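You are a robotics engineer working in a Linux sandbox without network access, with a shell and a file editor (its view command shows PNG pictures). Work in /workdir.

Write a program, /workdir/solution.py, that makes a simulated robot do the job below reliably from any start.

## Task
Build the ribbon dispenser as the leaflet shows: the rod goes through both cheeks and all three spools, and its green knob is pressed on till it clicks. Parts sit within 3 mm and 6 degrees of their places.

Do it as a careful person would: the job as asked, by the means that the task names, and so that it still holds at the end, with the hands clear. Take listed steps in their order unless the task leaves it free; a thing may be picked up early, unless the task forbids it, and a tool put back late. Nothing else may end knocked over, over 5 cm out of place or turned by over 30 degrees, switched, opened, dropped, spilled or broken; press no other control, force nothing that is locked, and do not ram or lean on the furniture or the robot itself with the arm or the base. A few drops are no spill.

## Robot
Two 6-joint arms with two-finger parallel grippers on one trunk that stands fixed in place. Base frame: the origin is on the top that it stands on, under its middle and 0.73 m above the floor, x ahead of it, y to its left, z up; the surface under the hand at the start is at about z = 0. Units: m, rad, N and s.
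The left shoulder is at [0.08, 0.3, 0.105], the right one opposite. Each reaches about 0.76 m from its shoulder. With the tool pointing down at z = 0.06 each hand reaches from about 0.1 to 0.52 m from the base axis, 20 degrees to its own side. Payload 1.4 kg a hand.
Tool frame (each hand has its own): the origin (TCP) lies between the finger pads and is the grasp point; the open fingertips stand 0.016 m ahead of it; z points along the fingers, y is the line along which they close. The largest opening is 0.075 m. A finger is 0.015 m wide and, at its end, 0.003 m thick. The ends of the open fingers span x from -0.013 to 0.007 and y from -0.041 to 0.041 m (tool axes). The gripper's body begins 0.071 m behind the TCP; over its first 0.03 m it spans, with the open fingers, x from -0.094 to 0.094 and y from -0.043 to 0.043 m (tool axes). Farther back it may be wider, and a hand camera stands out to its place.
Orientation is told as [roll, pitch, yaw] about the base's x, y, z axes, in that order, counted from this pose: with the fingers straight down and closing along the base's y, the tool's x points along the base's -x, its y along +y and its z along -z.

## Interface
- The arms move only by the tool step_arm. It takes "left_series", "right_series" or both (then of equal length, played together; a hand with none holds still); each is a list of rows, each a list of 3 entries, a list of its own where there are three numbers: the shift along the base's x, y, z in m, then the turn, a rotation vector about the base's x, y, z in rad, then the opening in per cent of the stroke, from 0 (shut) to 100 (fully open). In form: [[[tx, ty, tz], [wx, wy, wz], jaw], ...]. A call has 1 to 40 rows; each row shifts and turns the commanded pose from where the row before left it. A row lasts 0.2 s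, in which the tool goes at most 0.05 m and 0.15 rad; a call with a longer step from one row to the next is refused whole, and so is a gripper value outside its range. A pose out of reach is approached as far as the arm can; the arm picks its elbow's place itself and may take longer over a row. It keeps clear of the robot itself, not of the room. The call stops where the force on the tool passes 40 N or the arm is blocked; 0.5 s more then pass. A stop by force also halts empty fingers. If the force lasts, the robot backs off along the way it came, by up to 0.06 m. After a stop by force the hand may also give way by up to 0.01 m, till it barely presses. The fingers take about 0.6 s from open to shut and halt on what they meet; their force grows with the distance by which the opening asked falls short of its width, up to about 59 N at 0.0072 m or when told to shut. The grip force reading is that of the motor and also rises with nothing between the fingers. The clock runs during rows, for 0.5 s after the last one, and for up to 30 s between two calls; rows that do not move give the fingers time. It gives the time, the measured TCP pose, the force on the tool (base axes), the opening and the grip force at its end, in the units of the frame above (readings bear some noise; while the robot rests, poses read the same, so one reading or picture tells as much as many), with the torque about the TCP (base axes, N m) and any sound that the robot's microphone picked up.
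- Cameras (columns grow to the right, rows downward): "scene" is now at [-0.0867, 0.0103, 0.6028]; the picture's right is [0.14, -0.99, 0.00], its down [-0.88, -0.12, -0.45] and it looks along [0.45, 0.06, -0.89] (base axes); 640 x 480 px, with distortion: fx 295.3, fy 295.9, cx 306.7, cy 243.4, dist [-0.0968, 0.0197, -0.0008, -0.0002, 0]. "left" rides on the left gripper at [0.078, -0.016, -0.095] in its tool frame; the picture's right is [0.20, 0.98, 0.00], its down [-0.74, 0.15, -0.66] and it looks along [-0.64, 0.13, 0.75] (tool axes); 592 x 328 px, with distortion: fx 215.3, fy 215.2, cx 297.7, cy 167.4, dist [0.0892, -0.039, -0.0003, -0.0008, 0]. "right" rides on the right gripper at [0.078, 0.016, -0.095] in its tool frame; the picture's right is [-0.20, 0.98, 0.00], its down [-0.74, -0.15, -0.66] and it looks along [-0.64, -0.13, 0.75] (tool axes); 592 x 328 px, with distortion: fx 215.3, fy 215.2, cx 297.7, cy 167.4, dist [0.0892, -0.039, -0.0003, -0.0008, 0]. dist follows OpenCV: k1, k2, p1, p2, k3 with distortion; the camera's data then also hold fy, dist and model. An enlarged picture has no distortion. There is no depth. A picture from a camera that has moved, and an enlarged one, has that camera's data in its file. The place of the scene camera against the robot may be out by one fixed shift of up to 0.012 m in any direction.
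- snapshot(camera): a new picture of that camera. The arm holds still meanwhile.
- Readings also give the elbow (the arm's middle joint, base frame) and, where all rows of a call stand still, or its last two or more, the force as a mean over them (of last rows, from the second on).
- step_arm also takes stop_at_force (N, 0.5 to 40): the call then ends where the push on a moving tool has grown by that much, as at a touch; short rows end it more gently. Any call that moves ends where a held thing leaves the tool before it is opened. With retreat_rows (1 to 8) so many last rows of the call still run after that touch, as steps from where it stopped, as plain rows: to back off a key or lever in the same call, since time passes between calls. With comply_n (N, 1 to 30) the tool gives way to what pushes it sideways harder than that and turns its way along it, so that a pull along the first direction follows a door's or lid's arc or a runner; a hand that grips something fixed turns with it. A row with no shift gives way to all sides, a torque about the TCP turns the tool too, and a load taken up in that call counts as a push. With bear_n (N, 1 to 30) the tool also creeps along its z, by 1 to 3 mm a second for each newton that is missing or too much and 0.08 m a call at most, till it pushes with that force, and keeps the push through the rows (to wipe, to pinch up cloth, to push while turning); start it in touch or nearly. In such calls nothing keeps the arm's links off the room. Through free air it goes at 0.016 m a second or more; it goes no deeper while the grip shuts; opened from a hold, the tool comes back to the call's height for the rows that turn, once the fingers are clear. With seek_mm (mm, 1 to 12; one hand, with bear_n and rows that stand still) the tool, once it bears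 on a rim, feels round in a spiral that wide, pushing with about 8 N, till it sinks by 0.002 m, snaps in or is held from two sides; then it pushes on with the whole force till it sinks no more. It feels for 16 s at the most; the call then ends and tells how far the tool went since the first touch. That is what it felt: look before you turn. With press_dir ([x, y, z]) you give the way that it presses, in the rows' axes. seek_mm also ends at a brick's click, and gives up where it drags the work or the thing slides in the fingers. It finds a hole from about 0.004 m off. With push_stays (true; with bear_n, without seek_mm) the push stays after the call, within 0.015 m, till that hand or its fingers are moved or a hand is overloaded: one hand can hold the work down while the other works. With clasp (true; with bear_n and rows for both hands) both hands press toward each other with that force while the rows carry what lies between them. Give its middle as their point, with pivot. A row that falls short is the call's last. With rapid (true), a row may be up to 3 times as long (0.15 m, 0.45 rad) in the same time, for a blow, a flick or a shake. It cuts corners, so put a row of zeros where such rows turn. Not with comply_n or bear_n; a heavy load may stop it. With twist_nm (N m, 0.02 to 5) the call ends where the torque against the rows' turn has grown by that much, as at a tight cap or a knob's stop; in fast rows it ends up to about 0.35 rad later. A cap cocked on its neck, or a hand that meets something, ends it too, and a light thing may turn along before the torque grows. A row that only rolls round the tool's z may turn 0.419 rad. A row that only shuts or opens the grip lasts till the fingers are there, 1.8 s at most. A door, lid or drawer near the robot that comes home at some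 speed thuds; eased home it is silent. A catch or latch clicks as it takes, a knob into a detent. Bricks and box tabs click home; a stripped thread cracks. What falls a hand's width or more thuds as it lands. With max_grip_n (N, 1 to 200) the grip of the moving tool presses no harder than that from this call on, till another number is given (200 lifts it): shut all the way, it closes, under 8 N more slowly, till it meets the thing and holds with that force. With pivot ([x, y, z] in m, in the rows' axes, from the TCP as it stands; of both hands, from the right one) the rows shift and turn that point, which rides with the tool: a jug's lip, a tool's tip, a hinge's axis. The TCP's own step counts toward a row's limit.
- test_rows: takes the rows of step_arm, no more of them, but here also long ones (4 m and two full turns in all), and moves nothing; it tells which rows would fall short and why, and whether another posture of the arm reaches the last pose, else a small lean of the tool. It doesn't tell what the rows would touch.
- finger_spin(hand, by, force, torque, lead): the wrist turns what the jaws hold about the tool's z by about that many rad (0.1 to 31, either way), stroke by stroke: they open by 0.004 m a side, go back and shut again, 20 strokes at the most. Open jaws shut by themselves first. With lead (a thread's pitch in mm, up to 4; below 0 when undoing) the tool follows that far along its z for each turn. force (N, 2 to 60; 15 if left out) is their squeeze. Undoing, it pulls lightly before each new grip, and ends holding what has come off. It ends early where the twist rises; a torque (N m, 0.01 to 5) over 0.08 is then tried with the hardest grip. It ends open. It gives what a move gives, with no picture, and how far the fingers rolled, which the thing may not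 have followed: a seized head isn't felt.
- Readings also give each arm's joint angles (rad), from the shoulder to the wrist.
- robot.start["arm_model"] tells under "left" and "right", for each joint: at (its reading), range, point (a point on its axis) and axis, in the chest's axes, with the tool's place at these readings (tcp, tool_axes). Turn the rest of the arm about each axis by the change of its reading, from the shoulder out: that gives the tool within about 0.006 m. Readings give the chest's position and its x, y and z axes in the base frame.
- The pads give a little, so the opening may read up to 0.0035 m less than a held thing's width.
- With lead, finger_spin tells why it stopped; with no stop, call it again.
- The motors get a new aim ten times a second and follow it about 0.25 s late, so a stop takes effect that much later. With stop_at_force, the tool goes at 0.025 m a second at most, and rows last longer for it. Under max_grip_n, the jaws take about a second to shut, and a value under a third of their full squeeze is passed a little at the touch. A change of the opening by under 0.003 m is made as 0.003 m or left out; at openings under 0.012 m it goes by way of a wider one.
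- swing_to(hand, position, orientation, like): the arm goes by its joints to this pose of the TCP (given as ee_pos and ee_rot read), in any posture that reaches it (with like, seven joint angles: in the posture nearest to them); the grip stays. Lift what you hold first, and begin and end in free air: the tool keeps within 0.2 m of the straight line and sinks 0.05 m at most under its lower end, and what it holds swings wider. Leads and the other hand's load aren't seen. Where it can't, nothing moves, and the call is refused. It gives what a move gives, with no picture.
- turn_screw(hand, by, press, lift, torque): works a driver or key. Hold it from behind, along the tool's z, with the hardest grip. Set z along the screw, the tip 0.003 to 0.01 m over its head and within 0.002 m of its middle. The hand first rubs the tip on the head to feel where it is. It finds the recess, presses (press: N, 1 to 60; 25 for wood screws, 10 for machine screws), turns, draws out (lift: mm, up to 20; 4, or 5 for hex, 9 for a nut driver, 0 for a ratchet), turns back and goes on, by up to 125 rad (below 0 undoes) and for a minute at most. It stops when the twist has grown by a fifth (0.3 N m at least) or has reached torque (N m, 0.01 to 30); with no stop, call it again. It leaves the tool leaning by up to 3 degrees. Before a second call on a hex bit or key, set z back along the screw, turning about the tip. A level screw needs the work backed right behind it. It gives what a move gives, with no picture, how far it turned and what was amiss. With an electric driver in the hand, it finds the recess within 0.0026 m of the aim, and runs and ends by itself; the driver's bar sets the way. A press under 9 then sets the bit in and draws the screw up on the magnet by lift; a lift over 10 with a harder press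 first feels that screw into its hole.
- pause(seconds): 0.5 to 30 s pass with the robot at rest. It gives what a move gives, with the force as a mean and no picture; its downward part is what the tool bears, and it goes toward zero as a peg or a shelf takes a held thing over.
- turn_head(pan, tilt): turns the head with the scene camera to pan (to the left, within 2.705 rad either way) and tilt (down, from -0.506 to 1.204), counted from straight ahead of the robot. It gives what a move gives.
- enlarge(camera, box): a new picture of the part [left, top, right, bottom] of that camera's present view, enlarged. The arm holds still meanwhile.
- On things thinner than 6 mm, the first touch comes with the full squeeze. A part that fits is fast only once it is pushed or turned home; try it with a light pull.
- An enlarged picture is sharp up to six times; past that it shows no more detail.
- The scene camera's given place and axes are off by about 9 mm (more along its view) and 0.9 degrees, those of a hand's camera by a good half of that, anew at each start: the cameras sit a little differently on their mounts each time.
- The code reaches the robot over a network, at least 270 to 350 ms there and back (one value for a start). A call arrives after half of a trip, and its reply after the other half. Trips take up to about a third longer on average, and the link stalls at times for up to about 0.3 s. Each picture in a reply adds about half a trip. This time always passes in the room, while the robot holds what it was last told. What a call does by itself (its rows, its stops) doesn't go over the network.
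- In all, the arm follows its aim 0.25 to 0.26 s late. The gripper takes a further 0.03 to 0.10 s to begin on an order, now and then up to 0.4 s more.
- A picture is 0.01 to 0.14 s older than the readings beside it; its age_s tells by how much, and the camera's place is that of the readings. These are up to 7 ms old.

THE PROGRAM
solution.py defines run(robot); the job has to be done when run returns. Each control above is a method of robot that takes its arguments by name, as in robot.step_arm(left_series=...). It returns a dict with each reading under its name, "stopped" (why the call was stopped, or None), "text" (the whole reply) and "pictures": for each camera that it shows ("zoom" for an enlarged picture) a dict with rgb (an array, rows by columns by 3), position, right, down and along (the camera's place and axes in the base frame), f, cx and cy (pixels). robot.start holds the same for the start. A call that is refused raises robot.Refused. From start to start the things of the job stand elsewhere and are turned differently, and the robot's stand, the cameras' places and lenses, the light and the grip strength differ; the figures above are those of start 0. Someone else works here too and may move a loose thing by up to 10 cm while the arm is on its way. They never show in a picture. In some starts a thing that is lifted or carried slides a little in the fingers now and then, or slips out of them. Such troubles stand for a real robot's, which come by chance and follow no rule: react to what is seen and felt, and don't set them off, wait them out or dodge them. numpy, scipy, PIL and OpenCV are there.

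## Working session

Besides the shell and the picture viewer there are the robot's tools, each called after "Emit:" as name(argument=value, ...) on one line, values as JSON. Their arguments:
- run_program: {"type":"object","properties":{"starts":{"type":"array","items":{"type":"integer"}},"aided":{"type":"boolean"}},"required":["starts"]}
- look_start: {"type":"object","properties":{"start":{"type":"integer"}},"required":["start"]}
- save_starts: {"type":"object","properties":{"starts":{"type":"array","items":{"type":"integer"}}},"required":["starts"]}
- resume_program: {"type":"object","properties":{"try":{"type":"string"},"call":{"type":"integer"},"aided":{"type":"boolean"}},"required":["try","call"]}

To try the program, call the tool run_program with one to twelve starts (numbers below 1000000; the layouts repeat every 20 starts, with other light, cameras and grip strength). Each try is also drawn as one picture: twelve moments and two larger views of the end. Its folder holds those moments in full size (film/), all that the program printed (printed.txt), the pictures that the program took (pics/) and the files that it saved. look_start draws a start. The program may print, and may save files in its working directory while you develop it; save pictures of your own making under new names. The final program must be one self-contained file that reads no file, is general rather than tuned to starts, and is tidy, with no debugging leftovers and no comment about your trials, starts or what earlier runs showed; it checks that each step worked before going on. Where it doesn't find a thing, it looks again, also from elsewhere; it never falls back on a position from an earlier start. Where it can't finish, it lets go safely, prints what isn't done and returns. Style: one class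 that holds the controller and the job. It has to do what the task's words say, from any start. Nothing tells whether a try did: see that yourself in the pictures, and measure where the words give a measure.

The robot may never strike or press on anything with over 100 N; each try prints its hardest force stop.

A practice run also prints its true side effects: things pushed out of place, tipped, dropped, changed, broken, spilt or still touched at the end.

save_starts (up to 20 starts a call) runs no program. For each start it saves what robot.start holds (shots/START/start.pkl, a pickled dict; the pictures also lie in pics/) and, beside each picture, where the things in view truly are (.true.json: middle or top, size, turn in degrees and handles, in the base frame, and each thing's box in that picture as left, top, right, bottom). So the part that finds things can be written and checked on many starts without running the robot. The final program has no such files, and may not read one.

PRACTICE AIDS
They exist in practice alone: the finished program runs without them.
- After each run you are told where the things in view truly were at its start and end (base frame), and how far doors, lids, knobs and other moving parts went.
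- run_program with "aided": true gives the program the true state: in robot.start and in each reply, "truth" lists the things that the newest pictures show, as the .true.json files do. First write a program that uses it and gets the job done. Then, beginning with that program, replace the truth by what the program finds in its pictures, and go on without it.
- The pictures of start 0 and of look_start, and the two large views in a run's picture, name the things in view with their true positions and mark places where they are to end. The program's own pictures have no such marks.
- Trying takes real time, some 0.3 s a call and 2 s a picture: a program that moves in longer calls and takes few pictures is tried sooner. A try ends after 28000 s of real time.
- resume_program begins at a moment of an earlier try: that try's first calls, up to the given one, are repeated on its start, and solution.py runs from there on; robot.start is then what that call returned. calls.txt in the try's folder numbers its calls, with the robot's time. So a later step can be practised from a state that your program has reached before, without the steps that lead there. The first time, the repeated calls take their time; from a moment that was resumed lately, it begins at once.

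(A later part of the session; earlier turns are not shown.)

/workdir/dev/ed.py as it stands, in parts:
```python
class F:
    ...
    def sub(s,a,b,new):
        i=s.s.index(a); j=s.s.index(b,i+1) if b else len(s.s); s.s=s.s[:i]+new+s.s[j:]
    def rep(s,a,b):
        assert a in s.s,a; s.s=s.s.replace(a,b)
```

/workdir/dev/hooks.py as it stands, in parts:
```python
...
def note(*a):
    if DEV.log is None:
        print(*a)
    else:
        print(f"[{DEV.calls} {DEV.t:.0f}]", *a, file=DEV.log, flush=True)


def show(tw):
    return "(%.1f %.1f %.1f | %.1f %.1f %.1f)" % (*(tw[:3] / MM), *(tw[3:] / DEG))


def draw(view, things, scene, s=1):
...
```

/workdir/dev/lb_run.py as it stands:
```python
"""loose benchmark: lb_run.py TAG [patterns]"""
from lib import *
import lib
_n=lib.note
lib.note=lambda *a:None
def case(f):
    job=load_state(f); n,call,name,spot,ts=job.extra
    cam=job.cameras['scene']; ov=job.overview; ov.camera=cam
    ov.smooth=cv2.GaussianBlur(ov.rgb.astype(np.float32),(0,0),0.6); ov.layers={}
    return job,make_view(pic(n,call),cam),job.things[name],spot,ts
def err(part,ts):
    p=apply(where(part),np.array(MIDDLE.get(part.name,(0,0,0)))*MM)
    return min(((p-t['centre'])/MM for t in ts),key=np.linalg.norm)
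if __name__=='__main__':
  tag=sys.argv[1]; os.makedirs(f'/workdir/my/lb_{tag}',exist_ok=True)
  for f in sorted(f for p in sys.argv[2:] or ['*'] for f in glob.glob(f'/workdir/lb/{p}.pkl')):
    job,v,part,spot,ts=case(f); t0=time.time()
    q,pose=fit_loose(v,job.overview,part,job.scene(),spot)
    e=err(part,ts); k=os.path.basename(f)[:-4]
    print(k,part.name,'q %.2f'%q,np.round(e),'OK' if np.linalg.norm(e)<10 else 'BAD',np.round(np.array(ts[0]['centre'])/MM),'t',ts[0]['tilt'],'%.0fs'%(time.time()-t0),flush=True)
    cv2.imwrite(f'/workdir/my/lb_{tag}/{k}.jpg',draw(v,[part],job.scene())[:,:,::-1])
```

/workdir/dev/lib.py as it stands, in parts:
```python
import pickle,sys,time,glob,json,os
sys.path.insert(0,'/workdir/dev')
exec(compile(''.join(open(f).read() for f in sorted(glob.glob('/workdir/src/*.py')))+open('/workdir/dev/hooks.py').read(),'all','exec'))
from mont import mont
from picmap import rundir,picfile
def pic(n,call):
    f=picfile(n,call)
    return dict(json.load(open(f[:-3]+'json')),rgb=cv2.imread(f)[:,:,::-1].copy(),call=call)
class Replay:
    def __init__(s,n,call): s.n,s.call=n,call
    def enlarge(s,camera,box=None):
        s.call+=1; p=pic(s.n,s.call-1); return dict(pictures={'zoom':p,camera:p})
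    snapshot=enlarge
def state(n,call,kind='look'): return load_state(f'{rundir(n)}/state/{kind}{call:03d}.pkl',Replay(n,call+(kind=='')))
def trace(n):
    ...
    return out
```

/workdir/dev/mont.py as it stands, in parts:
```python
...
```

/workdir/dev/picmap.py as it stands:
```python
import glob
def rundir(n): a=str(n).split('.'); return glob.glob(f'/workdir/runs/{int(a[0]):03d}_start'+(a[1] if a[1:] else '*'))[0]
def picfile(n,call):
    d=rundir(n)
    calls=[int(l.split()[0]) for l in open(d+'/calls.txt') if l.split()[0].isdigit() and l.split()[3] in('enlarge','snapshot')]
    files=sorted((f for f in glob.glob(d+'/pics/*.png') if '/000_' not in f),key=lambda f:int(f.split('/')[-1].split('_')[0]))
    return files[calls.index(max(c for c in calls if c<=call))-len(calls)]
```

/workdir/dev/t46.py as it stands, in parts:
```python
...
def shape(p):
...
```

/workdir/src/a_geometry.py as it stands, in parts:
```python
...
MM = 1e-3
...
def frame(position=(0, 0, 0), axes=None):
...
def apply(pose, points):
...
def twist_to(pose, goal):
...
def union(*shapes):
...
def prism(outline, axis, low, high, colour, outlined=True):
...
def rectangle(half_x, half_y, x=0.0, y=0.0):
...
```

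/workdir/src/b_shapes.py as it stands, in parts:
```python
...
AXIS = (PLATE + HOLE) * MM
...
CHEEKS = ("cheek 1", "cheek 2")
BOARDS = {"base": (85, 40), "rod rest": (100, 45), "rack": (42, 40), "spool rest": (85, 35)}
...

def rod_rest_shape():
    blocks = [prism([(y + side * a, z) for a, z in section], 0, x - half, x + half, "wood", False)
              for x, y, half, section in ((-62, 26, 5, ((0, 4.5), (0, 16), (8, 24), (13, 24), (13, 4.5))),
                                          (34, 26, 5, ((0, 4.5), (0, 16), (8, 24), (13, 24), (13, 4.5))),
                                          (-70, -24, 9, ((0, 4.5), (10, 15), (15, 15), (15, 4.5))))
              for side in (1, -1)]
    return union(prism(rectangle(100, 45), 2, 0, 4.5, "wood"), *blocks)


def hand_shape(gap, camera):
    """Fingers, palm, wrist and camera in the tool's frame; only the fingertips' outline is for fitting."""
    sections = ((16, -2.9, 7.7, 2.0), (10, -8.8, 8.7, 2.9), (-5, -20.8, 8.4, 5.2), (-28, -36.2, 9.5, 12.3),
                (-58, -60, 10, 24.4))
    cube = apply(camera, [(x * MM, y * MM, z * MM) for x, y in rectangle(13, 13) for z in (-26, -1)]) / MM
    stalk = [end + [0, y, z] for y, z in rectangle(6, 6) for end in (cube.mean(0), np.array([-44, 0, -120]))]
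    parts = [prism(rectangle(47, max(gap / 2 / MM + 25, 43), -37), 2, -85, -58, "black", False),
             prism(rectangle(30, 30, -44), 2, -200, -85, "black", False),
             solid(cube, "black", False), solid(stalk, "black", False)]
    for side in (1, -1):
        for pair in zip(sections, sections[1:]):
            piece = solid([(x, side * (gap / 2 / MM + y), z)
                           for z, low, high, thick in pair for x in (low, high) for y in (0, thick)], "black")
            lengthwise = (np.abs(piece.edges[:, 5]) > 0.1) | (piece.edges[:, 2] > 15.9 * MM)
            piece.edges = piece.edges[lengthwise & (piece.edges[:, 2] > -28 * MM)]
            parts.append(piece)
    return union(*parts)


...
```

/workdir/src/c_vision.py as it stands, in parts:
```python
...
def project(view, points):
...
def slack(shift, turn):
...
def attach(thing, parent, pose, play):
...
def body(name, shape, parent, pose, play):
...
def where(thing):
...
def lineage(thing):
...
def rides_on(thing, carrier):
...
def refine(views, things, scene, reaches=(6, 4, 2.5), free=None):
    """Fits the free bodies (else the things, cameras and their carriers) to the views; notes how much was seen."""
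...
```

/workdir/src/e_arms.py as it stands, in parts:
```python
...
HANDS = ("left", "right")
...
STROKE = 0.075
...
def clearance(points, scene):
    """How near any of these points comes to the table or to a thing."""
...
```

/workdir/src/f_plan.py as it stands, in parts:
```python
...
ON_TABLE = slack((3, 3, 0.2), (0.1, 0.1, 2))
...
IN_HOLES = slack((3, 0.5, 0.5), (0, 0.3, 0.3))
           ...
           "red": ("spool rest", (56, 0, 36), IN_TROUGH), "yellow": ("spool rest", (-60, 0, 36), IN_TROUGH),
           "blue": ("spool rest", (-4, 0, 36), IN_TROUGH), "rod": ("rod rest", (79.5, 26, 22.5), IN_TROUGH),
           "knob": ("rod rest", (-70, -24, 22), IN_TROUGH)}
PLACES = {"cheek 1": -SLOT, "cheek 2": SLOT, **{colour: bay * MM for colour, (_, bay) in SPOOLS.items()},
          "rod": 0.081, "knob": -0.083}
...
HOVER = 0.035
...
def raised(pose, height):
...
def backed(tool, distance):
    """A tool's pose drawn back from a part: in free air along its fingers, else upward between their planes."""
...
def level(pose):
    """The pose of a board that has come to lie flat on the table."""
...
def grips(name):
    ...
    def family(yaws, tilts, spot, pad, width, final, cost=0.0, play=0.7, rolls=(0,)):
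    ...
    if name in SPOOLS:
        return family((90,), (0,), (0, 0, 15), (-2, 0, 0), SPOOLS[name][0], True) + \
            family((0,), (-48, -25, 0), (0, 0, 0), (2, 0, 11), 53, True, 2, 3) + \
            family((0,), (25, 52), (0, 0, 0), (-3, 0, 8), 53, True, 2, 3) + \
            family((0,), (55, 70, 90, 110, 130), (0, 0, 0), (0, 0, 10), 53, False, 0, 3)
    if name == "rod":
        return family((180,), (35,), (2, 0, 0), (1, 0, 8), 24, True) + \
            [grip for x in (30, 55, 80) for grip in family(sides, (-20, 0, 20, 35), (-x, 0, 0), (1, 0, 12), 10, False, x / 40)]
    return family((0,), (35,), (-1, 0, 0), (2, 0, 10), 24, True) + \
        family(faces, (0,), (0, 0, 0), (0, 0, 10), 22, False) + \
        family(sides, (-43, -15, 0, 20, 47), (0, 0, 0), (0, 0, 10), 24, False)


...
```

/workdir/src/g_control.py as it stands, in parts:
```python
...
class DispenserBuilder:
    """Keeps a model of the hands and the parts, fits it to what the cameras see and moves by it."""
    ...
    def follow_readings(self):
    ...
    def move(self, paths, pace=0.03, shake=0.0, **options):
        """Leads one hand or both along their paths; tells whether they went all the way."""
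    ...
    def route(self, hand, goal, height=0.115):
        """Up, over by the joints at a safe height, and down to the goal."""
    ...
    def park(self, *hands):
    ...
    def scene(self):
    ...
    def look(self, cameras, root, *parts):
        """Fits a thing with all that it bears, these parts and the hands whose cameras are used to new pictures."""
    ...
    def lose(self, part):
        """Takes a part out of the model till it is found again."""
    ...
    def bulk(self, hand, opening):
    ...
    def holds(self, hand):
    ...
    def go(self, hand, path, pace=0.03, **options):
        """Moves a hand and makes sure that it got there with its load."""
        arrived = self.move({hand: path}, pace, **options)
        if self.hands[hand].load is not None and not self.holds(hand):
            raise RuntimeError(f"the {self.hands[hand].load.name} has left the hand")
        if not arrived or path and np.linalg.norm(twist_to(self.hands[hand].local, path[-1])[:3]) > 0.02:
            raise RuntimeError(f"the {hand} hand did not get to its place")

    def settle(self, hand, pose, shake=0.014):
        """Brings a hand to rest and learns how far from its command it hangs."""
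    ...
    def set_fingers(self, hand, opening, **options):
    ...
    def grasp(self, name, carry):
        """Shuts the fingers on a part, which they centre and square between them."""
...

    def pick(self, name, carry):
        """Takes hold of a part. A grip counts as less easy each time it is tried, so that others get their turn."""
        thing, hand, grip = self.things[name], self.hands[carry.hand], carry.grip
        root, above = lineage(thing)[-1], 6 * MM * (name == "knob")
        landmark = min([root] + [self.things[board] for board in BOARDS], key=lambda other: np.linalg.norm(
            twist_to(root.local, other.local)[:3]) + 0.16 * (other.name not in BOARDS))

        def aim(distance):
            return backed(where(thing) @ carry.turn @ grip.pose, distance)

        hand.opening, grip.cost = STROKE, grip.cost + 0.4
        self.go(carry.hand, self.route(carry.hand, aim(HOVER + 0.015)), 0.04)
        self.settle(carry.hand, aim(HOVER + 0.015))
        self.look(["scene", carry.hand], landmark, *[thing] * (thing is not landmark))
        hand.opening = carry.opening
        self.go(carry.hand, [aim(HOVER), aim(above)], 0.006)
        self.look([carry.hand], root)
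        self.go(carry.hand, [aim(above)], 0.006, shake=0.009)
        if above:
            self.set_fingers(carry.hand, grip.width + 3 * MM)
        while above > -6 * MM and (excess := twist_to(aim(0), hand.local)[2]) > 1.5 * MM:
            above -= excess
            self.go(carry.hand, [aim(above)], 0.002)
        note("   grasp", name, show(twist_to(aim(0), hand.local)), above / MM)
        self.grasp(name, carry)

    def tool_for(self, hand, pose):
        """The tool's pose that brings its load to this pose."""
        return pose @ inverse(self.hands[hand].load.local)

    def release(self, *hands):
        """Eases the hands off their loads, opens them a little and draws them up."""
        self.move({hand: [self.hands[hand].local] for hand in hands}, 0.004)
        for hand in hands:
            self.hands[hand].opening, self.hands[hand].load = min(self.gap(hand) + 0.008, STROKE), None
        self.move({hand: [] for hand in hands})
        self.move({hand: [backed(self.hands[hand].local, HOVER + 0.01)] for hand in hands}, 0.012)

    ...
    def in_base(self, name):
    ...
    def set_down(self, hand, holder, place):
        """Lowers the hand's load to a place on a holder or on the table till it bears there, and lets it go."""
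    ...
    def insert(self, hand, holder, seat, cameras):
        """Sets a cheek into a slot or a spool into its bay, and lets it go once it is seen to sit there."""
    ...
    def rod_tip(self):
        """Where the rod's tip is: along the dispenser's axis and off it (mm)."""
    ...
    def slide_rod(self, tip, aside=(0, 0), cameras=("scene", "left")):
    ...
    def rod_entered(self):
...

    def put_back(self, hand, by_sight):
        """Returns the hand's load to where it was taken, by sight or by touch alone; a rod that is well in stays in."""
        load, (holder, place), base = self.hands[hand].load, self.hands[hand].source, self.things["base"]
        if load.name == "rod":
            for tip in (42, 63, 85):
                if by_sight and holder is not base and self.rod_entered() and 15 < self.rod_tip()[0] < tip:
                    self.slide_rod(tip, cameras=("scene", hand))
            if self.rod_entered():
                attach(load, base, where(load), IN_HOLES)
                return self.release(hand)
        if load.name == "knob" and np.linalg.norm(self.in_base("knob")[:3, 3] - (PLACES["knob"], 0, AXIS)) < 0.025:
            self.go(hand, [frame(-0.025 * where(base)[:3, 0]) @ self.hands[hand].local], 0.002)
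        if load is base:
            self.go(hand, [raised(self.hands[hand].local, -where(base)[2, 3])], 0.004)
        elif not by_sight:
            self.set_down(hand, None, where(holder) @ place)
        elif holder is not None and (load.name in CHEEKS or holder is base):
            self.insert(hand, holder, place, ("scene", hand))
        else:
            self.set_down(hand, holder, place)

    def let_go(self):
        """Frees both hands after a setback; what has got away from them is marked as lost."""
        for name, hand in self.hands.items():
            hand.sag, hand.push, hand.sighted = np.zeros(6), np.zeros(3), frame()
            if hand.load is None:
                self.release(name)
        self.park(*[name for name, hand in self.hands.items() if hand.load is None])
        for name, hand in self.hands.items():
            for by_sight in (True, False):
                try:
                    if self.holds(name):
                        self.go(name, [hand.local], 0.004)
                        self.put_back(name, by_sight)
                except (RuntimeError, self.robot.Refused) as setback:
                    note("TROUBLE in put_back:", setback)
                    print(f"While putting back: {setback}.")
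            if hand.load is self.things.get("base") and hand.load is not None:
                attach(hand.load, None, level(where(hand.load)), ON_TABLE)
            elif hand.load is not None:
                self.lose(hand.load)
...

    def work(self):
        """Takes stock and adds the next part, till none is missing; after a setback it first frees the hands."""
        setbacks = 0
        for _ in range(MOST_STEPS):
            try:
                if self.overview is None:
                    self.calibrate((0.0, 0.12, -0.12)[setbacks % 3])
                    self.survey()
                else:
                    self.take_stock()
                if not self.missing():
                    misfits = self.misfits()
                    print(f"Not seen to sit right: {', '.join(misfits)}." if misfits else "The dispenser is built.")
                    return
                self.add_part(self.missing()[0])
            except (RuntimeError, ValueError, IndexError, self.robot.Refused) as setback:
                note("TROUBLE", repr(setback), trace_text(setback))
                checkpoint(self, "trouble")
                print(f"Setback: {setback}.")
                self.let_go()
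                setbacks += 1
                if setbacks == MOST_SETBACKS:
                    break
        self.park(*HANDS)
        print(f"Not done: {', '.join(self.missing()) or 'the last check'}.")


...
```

View /workdir/my/a.png

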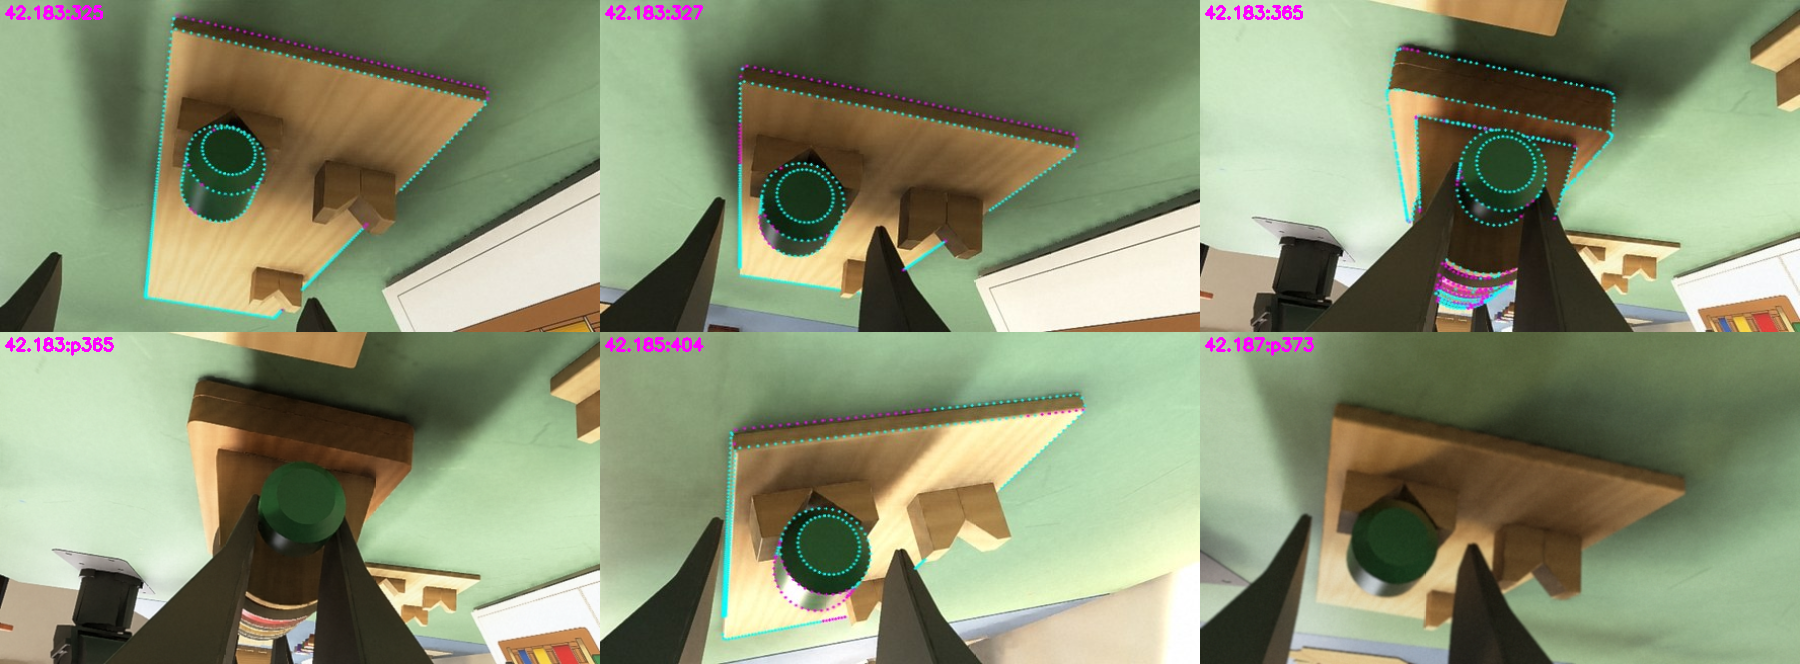

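```bash
cd /workdir && cp -r src bak/src_run042 && cat > /tmp/blk.py <<'EOF'
from lib import *
import lib
lib.note=lambda *a:None
ims=[]
for n,c in (('42.183',324),('42.185',404),('42.180',None)):
    if c is None: continue
    job=state(n,c); views=[]
    def view(*a,**k): views.append(DispenserBuilder.view(job,*a,**k)); return views[-1]
    job.view=view; job.look(*job.extra[0])
    blocks = [prism([(y + side * a, z) for a, z in section], 0, x - half, x + half, "wood", True)
              for x, y, half, section in ((-62, 26, 5, ((0, 4.5), (0, 16), (8, 24), (13, 24), (13, 4.5))),
                                          (34, 26, 5, ((0, 4.5), (0, 16), (8, 24), (13, 24), (13, 4.5))),
                                          (-70, -24, 9, ((0, 4.5), (13, 17.5), (18, 17.5), (18, 4.5))))
              for side in (1, -1)]
    r=job.things['rod rest']; r.shape=union(prism(rectangle(100, 45), 2, 0, 4.5, "wood"), *blocks)
    im=draw(views[-1],[r],job.scene(),3); p=project(views[-1],where(job.things['knob'])[:3,3])*3
    x,y=int(max(p[0]-350,0)),int(max(p[1]-350,0)); ims.append(im[y:y+600,x:x+900])
cv2.imwrite('/workdir/my/a.png',np.hstack(ims)[:,:,::-1])
EOF
PYTHONPATH=dev python3 /tmp/blk.py
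```

```text
Traceback (most recent call last):
  File "/tmp/blk.py", line 1, in <module>
    from lib import *
  File "/workdir/dev/lib.py", line 3, in <module>
    exec(compile(''.join(open(f).read() for f in sorted(glob.glob('/workdir/src/*.py')))+open('/workdir/dev/hooks.py').read(),'all','exec'))
    ~~~~^^^^^^^^^^^^^^^^^^^^^^^^^^^^^^^^^^^^^^^^^^^^^^^^^^^^^^^^^^^^^^^^^^^^^^^^^^^^^^^^^^^^^^^^^^^^^^^^^^^^^^^^^^^^^^^^^^^^^^^^^^^^^^^^^^^^
  File "all", line 3, in <module>
    exec(compile(''.join(open(f).read() for f in sorted(glob.glob('/workdir/src/*.py')))+open('/workdir/dev/hooks.py').read(),'all','exec'))
    ^^^^^^^^^^
ModuleNotFoundError: No module named 'cv2'
```

View /workdir/my/a.png

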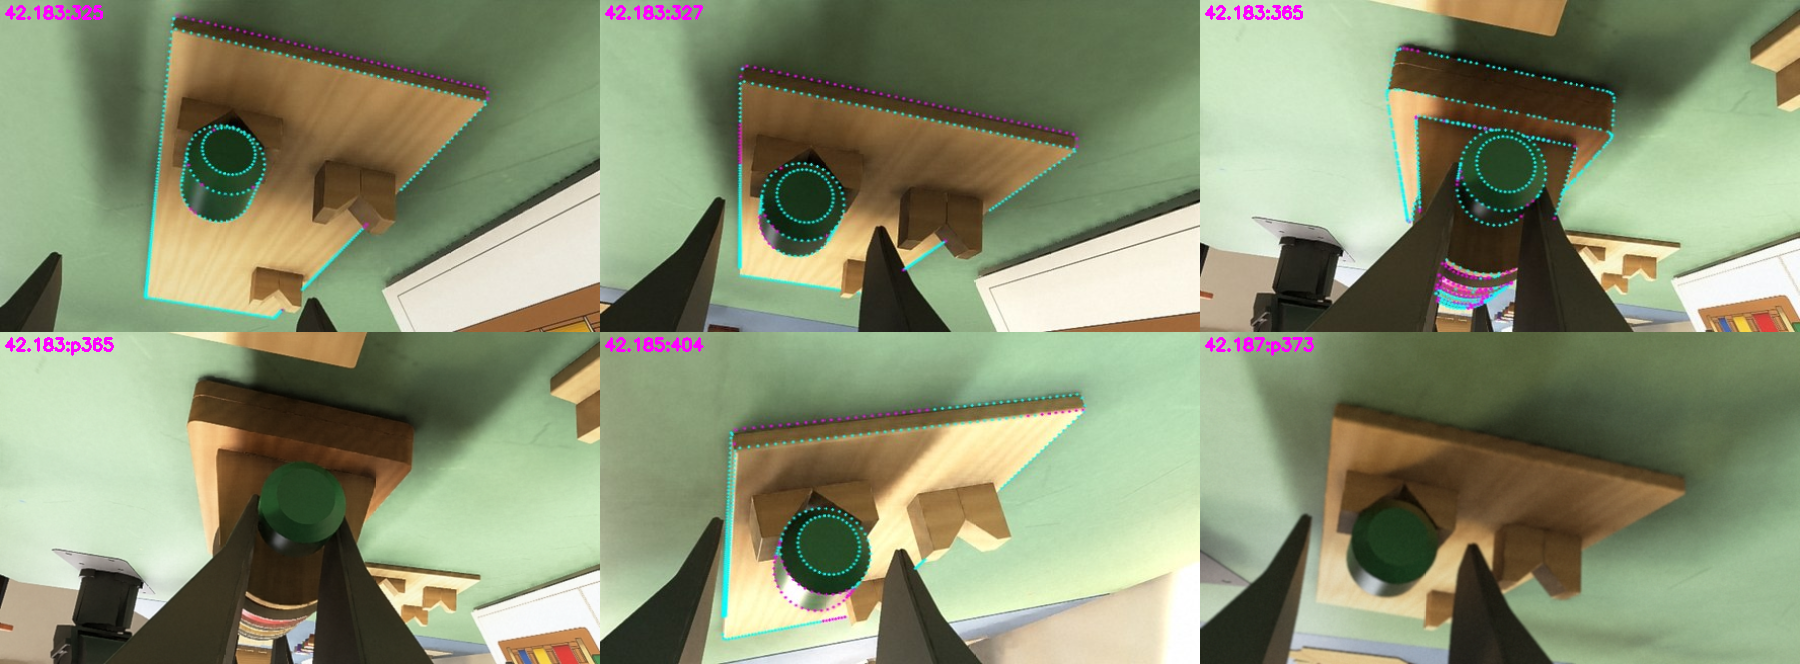

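```bash
cd /workdir && cp /tmp/blk.py dev/t70.py && cd dev && python3 t70.py
```

```text
(no output)
```

View /workdir/my/a.png

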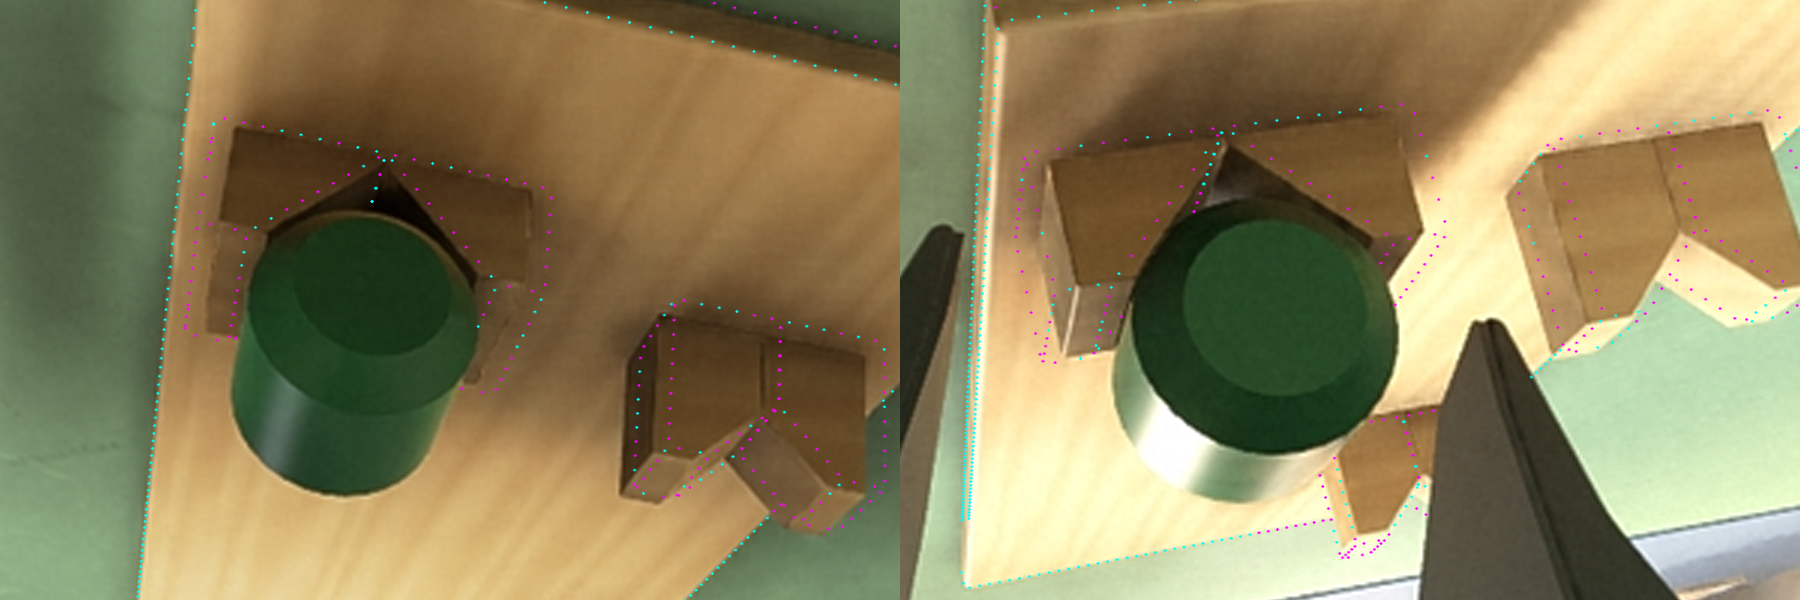

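```bash
cd /workdir/dev && cat > t70.py <<'EOF'
from lib import *
import lib,re
lib.note=lambda *a:None
ims=[];res=[]
for s in range(180,190):
  n='42.%d'%s
  cs=[int(m) for m in re.findall(r'fit s(\d+),[lr]\d+ rod rest',open(rundir(n)+'/log.txt').read())]
  for c in cs[:1]+cs[-1:]:
    job=state(n,c); views=[]
    def view(*a,**k): views.append(DispenserBuilder.view(job,*a,**k)); return views[-1]
    job.view=view; job.look(*job.extra[0]); r=job.things['rod rest']; r.shape=prism(rectangle(100, 45), 2, 0, 5, "wood")
    bl=[]
    for i,(x,y,half,sec) in enumerate(((-60, 25, 6, ((0, 5), (0, 16), (8, 24), (12, 24), (12, 5))),(35, 25, 6, ((0, 5), (0, 16), (8, 24), (12, 24), (12, 5))),(-70, -25, 8, ((0, 5), (12, 17), (16, 17), (16, 5))))):
        sh=union(*[prism([(side*a,z) for a,z in sec],0,-half,half,'wood') for side in (1,-1)])
        b=job.things['b%d'%i]=body('b%d'%i,sh,r,r.local@frame((x*MM,y*MM,0)),slack((2,2,1),0)); bl.append(b)
    fam=job.family(r); hand=views[-1].camera.parent
    refine(views,fam,job.scene(),(8,6,4,3,2.5),fam+[hand])
    res.append([b.local[:3,3]/MM for b in bl]+[job.things['knob'].local[:3,3]/MM]); print(n,c,np.round(np.ravel(res[-1]),1),[round(t.seen,2) for t in [r]+bl], job.things['rod'].local[:3,3]/MM)
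    if len(ims)<4: ims.append(draw(views[-1],fam,job.scene(),1.5))
print(np.median(res,0))
cv2.imwrite('/workdir/my/a.png',np.vstack([np.hstack(ims[:2]),np.hstack(ims[2:])])[:,:,::-1])
EOF
python3 t70.py 2>&1 | sed 's/np.float64//g'
```

```text
42.180 224 [-59.   25.1   0.1  36.6  25.1   0.2 -70.6 -23.9  -0.1 -69.6 -24.   21.9] [(0.98), (0.51), (0.33), (0.77)] [79.14 25.03 22.94]
42.180 373 [-58.6  24.7   0.2  33.7  24.9  -0.8 -70.5 -23.9   0.1 -70.  -24.   22.9] [(0.79), (0.53), (0.52), (0.8)] [83.63 -0.05 47.43]
42.181 201 [-60.9  24.1   0.1  34.2  24.2   0.9 -70.8 -23.9  -0.1 -69.8 -24.4  22.5] [(0.76), (0.64), (0.34), (0.74)] [79.12 24.92 23.57]
42.181 321 [-60.6  23.9   1.5  34.3  25.4  -0.7 -70.6 -23.9   0.2 -70.  -24.   22.8] [(0.72), (0.62), (0.4), (0.62)] [83.02 -0.14 47.45]
42.182 201 [-59.   24.    0.2  33.8  24.1   0.9 -71.  -23.7  -0.6 -69.9 -24.2  22.2] [(0.8), (0.6), (0.38), (0.62)] [79.12 25.11 22.72]
42.182 317 [-58.7  24.8   0.1  33.4  24.9  -0.5 -70.5 -23.9   0.1 -67.8 -23.5  21.2] [(0.78), (0.64), (0.35), (0.67)] [80.87  0.04 47.5 ]
42.183 206 [-59.2  24.4   1.1  33.3  24.2   1.5 -70.9 -23.9  -0.  -70.2 -24.2  22.5] [(0.85), (0.53), (0.46), (0.64)] [78.94 25.02 23.36]
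42.183 485 [-58.7  24.7   0.2  32.4  24.6  -0.5 -70.7 -24.    0.3 -67.4 -24.3  23.3] [(0.89), (0.65), (0.52), (0.68)] [81.52  0.39 47.7 ]
42.184 229 [-59.6  25.6  -0.5  34.1  24.4   0.3 -71.  -24.   -0.3 -70.5 -24.1  22.8] [(0.9), (0.47), (0.48), (0.68)] [79.18 25.43 22.62]
42.184 398 [-60.3  24.7   1.2  35.   25.    0.  -71.  -23.4   0.1 -70.3 -23.7  22.3] [(0.83), (0.45), (0.0), (0.61)] [81.97  0.1  47.6 ]
42.185 254 [-59.   25.9   0.2  37.5  25.5  -0.2 -70.8 -23.9  -0.  -69.8 -23.9  22. ] [(0.98), (0.55), (0.4), (0.77)] [78.85 24.82 23.42]
42.185 401 [-58.7  25.3   0.3  33.6  25.8  -0.7 -70.7 -24.2   0.2 -70.  -24.2  22.9] [(0.76), (0.4), (0.47), (0.72)] [84.47  0.05 47.68]
42.186 268 [-59.3  25.5   0.2  33.3  25.4  -0.4 -71.1 -24.   -0.1 -70.1 -24.   21.9] [(0.99), (0.64), (0.44), (0.72)] [78.83 24.85 23.48]
42.186 416 [-59.2  24.9  -0.1  34.1  24.8  -0.5 -71.1 -24.   -0.2 -70.4 -24.   22.5] [(0.93), (0.59), (0.44), (0.69)] [84.85 -0.36 47.38]
42.187 224 [-59.2  24.6   0.7  34.8  24.2   0.  -69.3 -24.    0.3 -70.1 -24.1  22.5] [(0.95), (0.7), (0.46), (0.59)] [79.18 25.22 23.27]
42.187 393 [-58.8  24.6   0.   34.   25.   -1.2 -69.2 -24.   -0.3 -67.1 -23.8  20.6] [(0.85), (0.63), (0.31), (0.73)] [81.41 -0.11 47.59]
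42.188 201 [-59.2  24.1   0.8  33.6  24.1   0.4 -71.2 -24.2   0.3 -70.4 -24.2  22.7] [(0.94), (0.59), (0.46), (0.74)] [78.92 25.11 23.5 ]
42.188 321 [-59.3  24.4   0.5  33.7  25.5  -1.  -70.9 -24.    0.5 -70.2 -24.1  23. ] [(0.92), (0.53), (0.4), (0.7)] [80.92 -0.13 47.48]
42.189 212 [-59.3  24.3   1.   33.2  24.1   1.4 -71.  -23.9   0.1 -70.2 -24.1  22.5] [(0.83), (0.61), (0.42), (0.67)] [78.9  25.05 23.38]
42.189 332 [-59.   24.8   0.4  33.5  24.9  -0.1 -68.7 -23.6  -0.6 -70.2 -24.   23.2] [(0.77), (0.63), (0.46), (0.67)] [82.27 -0.04 47.56]
[[-59.23  24.69   0.23]
 [ 33.76  24.89  -0.15]
 [-70.77 -23.95   0.02]
 [-70.04 -24.05  22.52]]
```

View /workdir/my/a.png

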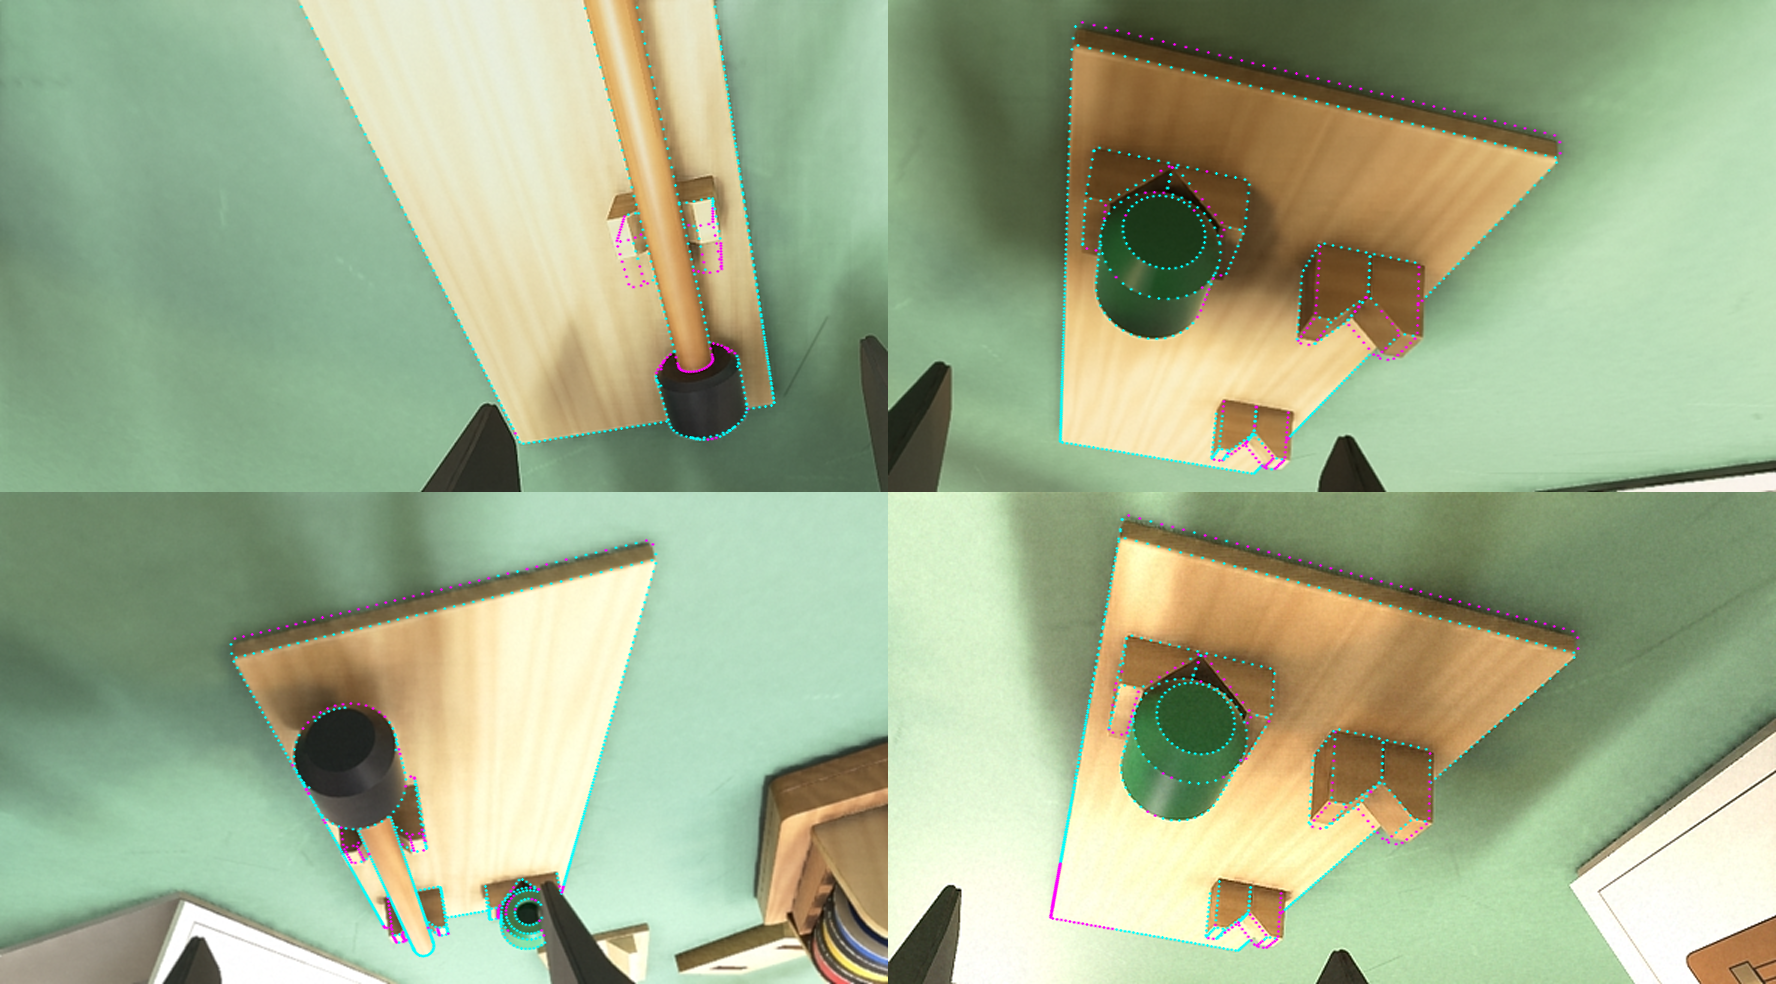

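```bash
cd /workdir && cat dev/ed.py && cat > dev/e1.py <<'EOF'
from ed import F
with F('/workdir/src/b_shapes.py') as f:
    f.sub('def rod_rest_shape():','def hand_shape(','''def rod_rest_shape():
    under_rod, under_knob = ((0, 5), (0, 16), (7, 23), (11, 23), (11, 5)), ((0, 5), (11.7, 17), (16, 17), (16, 5))
    blocks = [prism([(y + side * a, z) for a, z in section], 0, x - half, x + half, "wood") for side in (1, -1)
              for x, y, half, section in ((-61, 25, 4, under_rod), (31.6, 25, 4, under_rod), (-70, -24, 9, under_knob))]
    return union(prism(rectangle(100, 45), 2, 0, 5, "wood"), *blocks)


''')
with F('/workdir/src/f_plan.py') as f:
    f.rep('(79.5, 26, 22.5)','(79, 25, 23)')
    f.rep('(-70, -24, 22)','(-70, -24, 22.3)')
    f.rep('family((0,), (35,), (-1, 0, 0), (2, 0, 10), 24, True)','family((0,), (35,), (-2, 0, 1), (2, 0, 10), 24, True)')
with F('/workdir/src/g_control.py') as f:
    f.sub('    def pick(self, name, carry):','    def tool_for(','''    def pick(self, name, carry):
        """Takes hold of a part. A grip counts as less easy each time it is tried, so that others get their turn.

        The knob's block is wider than the knob, so the fingers narrow above it before they come down."""
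        thing, hand, grip = self.things[name], self.hands[carry.hand], carry.grip
        root, narrow = lineage(thing)[-1], name == "knob" and thing.parent is not None
        landmark = min([root] + [self.things[board] for board in BOARDS], key=lambda other: np.linalg.norm(
            twist_to(root.local, other.local)[:3]) + 0.16 * (other.name not in BOARDS))

        def aim(distance):
            return backed(where(thing) @ carry.turn @ grip.pose, distance)

        def height():
            return twist_to(aim(0), hand.local)[2]

        hand.opening, grip.cost, above = STROKE, grip.cost + (0.4, 1.2)[thing.parent is None], 6.5 * MM * narrow
        self.go(carry.hand, self.route(carry.hand, aim(HOVER + 0.015)), 0.04)
        self.settle(carry.hand, aim(HOVER + 0.015))
        self.look(["scene", carry.hand], landmark, *[thing] * (thing is not landmark))
        hand.opening = carry.opening
        self.go(carry.hand, [aim(HOVER), aim(above)], 0.006)
        if narrow:
            self.settle(carry.hand, aim(above), 0.009)
        self.look([carry.hand], root)
        self.go(carry.hand, [aim(above)], 0.006, shake=0.009)
        if narrow:
            self.set_fingers(carry.hand, grip.width + 3 * MM)
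            self.go(carry.hand, [aim(0)], 0.002, shake=0.004)
        while not narrow and above > -6 * MM and height() > 1.5 * MM:
            above -= height()
            self.go(carry.hand, [aim(max(above, -8 * MM))], 0.002)
        if height() > 2 * MM:
            self.go(carry.hand, [aim(height() - 1.5 * MM)], 0.002, shake=0.006)
        note("   grasp", name, show(twist_to(aim(0), hand.local)), above / MM)
        self.grasp(name, carry)

''')
    f.rep('''        if self.hands[hand].load is not None and not self.holds(hand):
            raise RuntimeError(f"the {self.hands[hand].load.name} has left the hand")''','''        if self.hands[hand].load is not None and not self.holds(hand):
            raise RuntimeError(f"the {self.hands[hand].load.name} has left the hand")''')
    f.sub('    def put_back(self','    def work(self','''    def put_back(self, hand, by_sight):
        """Returns the hand's load to where it was taken, by sight or by touch alone; a rod that is well in stays in."""
        load, (holder, place), base = self.hands[hand].load, self.hands[hand].source, self.things["base"]
        if load.name == "rod":
            for tip in (42, 63, 85):
                if by_sight and holder is not base and self.rod_entered() and 15 < self.rod_tip()[0] < tip:
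                    self.slide_rod(tip, cameras=("scene", hand))
            if self.rod_entered():
                attach(load, base, where(load), IN_HOLES)
                return self.release(hand)
        if load.name == "knob" and np.linalg.norm(self.in_base("knob")[:3, 3] - (PLACES["knob"], 0, AXIS)) < 0.025:
            self.go(hand, [frame(-0.025 * where(base)[:3, 0]) @ self.hands[hand].local], 0.002)
        if not by_sight:
            self.set_down(hand, None, where(holder) @ place)
        elif holder is not None and (load.name in CHEEKS or holder is base):
            self.insert(hand, holder, place, ("scene", hand))
        else:
            self.set_down(hand, holder, place)

    def lower_load(self, hand):
        """Lowers the hand's load straight down, till it or the hand meets what is below."""
        gripper, load = self.hands[hand], self.hands[hand].load
        points = np.vstack([apply(where(load), load.shape.edges[:, :3]), apply(gripper.local, self.bulk(hand, STROKE))])
        below = [thing for thing in self.things.values() if not rides_on(thing, load)]
        depth = next(depth for depth in np.arange(0, 1, 2 * MM) if clearance(points - depth * Z, below) < 0)
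        self.move({hand: [raised(gripper.local, -depth)]}, 0.005)

    def let_go(self):
        """Frees both hands after a setback, the empty one first; what has got away from them is marked as lost."""
        for name in sorted(reversed(HANDS), key=self.holds):
            hand = self.hands[name]
            hand.sag, hand.push, hand.sighted = np.zeros(6), np.zeros(3), frame()
            for by_sight in (True, False):
                try:
                    if self.holds(name) and hand.load.name in PLACES:
                        self.go(name, [hand.local], 0.004)
                        self.put_back(name, by_sight)
                except (RuntimeError, self.robot.Refused) as setback:
                    note("TROUBLE in put_back:", setback)
                    print(f"While putting back: {setback}.")
            if self.holds(name):
                self.lower_load(name)
            if hand.load is not None and hand.load.name in PLACES:
                self.lose(hand.load)
            elif hand.load is not None:
                attach(hand.load, None, level(where(hand.load)), ON_TABLE)
            self.release(name)
            self.park(name)
            hand.errors = np.zeros(9)
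        self.follow_readings()

''')
EOF
cd dev && python3 e1.py && cd .. && grep -h "left the tool\|leaves the tool" runs/0{35,36,42}*/log.txt | cut -c1-260 | head -12
```

```text
class F:
    def __init__(s,p): s.p='/workdir/'+p; s.s=open(s.p).read()
    def __enter__(s): return s
    def __exit__(s,*a):
        if a[0] is None: open(s.p,'w').write(s.s)
    def sub(s,a,b,new):
        i=s.s.index(a); j=s.s.index(b,i+1) if b else len(s.s); s.s=s.s[:i]+new+s.s[j:]
    def rep(s,a,b):
        assert a in s.s,a; s.s=s.s.replace(a,b)Traceback (most recent call last):
  File "/workdir/dev/e1.py", line 2, in <module>
    with F('/workdir/src/b_shapes.py') as f:
         ~^^^^^^^^^^^^^^^^^^^^^^^^^^^^
  File "/workdir/dev/ed.py", line 2, in __init__
    def __init__(s,p): s.p='/workdir/'+p; s.s=open(s.p).read()
                                              ~~~~^^^^^
FileNotFoundError: [Errno 2] No such file or directory: '/workdir//workdir/src/b_shapes.py'
```

```bash
cd /workdir/dev && cat mont.py; cat > t71.py <<'EOF'
from lb_run import *
ims=[]
for k in sys.argv[2:]:
    job,v,part,spot,ts=case(f'/workdir/lb/{k}.pkl')
    im=cv2.imread(f'/workdir/my/lb_{sys.argv[1]}/{k}.jpg'); p=project(v,np.array(ts[0]['centre'])); cv2.circle(im,(int(p[0]),int(p[1])),5,(0,0,255),1)
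    cv2.putText(im,k,(5,25),0,.8,(255,0,255),2); ims.append(cv2.resize(im,(600,450)))
while len(ims)%3: ims.append(0*ims[0])
cv2.imwrite('/workdir/my/a.png',np.vstack([np.hstack(ims[i:i+3]) for i in range(0,len(ims),3)]))
EOF
python3 t71.py base 35.101_0 35.106_1 35.107_0 40.160_1 40.167_0 40.171_0 35.115_1 39.165_1 40.172_1
```

```text
import cv2,numpy as np,pickle,sys
def mont(ims,cols,out,w=None,labels=None):
    w=w or max(i.shape[1] for i in ims)
    ims=[cv2.resize(i,(w,int(round(i.shape[0]*w/i.shape[1]))),interpolation=cv2.INTER_AREA) for i in ims]
    if labels:
        for i,l in zip(ims,labels): cv2.putText(i,str(l),(4,18),0,.55,(255,0,255),2)
    rows=[]
    for k in range(0,len(ims),cols):
        r=ims[k:k+cols]; h=max(i.shape[0] for i in r)
        r=[np.pad(i,((0,h-i.shape[0]),(0,0),(0,0))) for i in r]; r+= [np.zeros_like(r[0])]*(cols-len(r))
        rows.append(np.hstack(r))
    cv2.imwrite(out,np.vstack(rows)[:,:,::-1])
if __name__=='__main__':
    L=pickle.load(open(sys.argv[1]+'/log.pkl','rb'))
    idx=[int(a) for a in sys.argv[3].split(',')]
    mont([L[i]['pic']['rgb'] for i in idx],int(sys.argv[2]),'/workdir/my/a.png',int(sys.argv[4]) if len(sys.argv)>4 else None,[f"{i} {L[i]['tag']}" for i in idx])
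```

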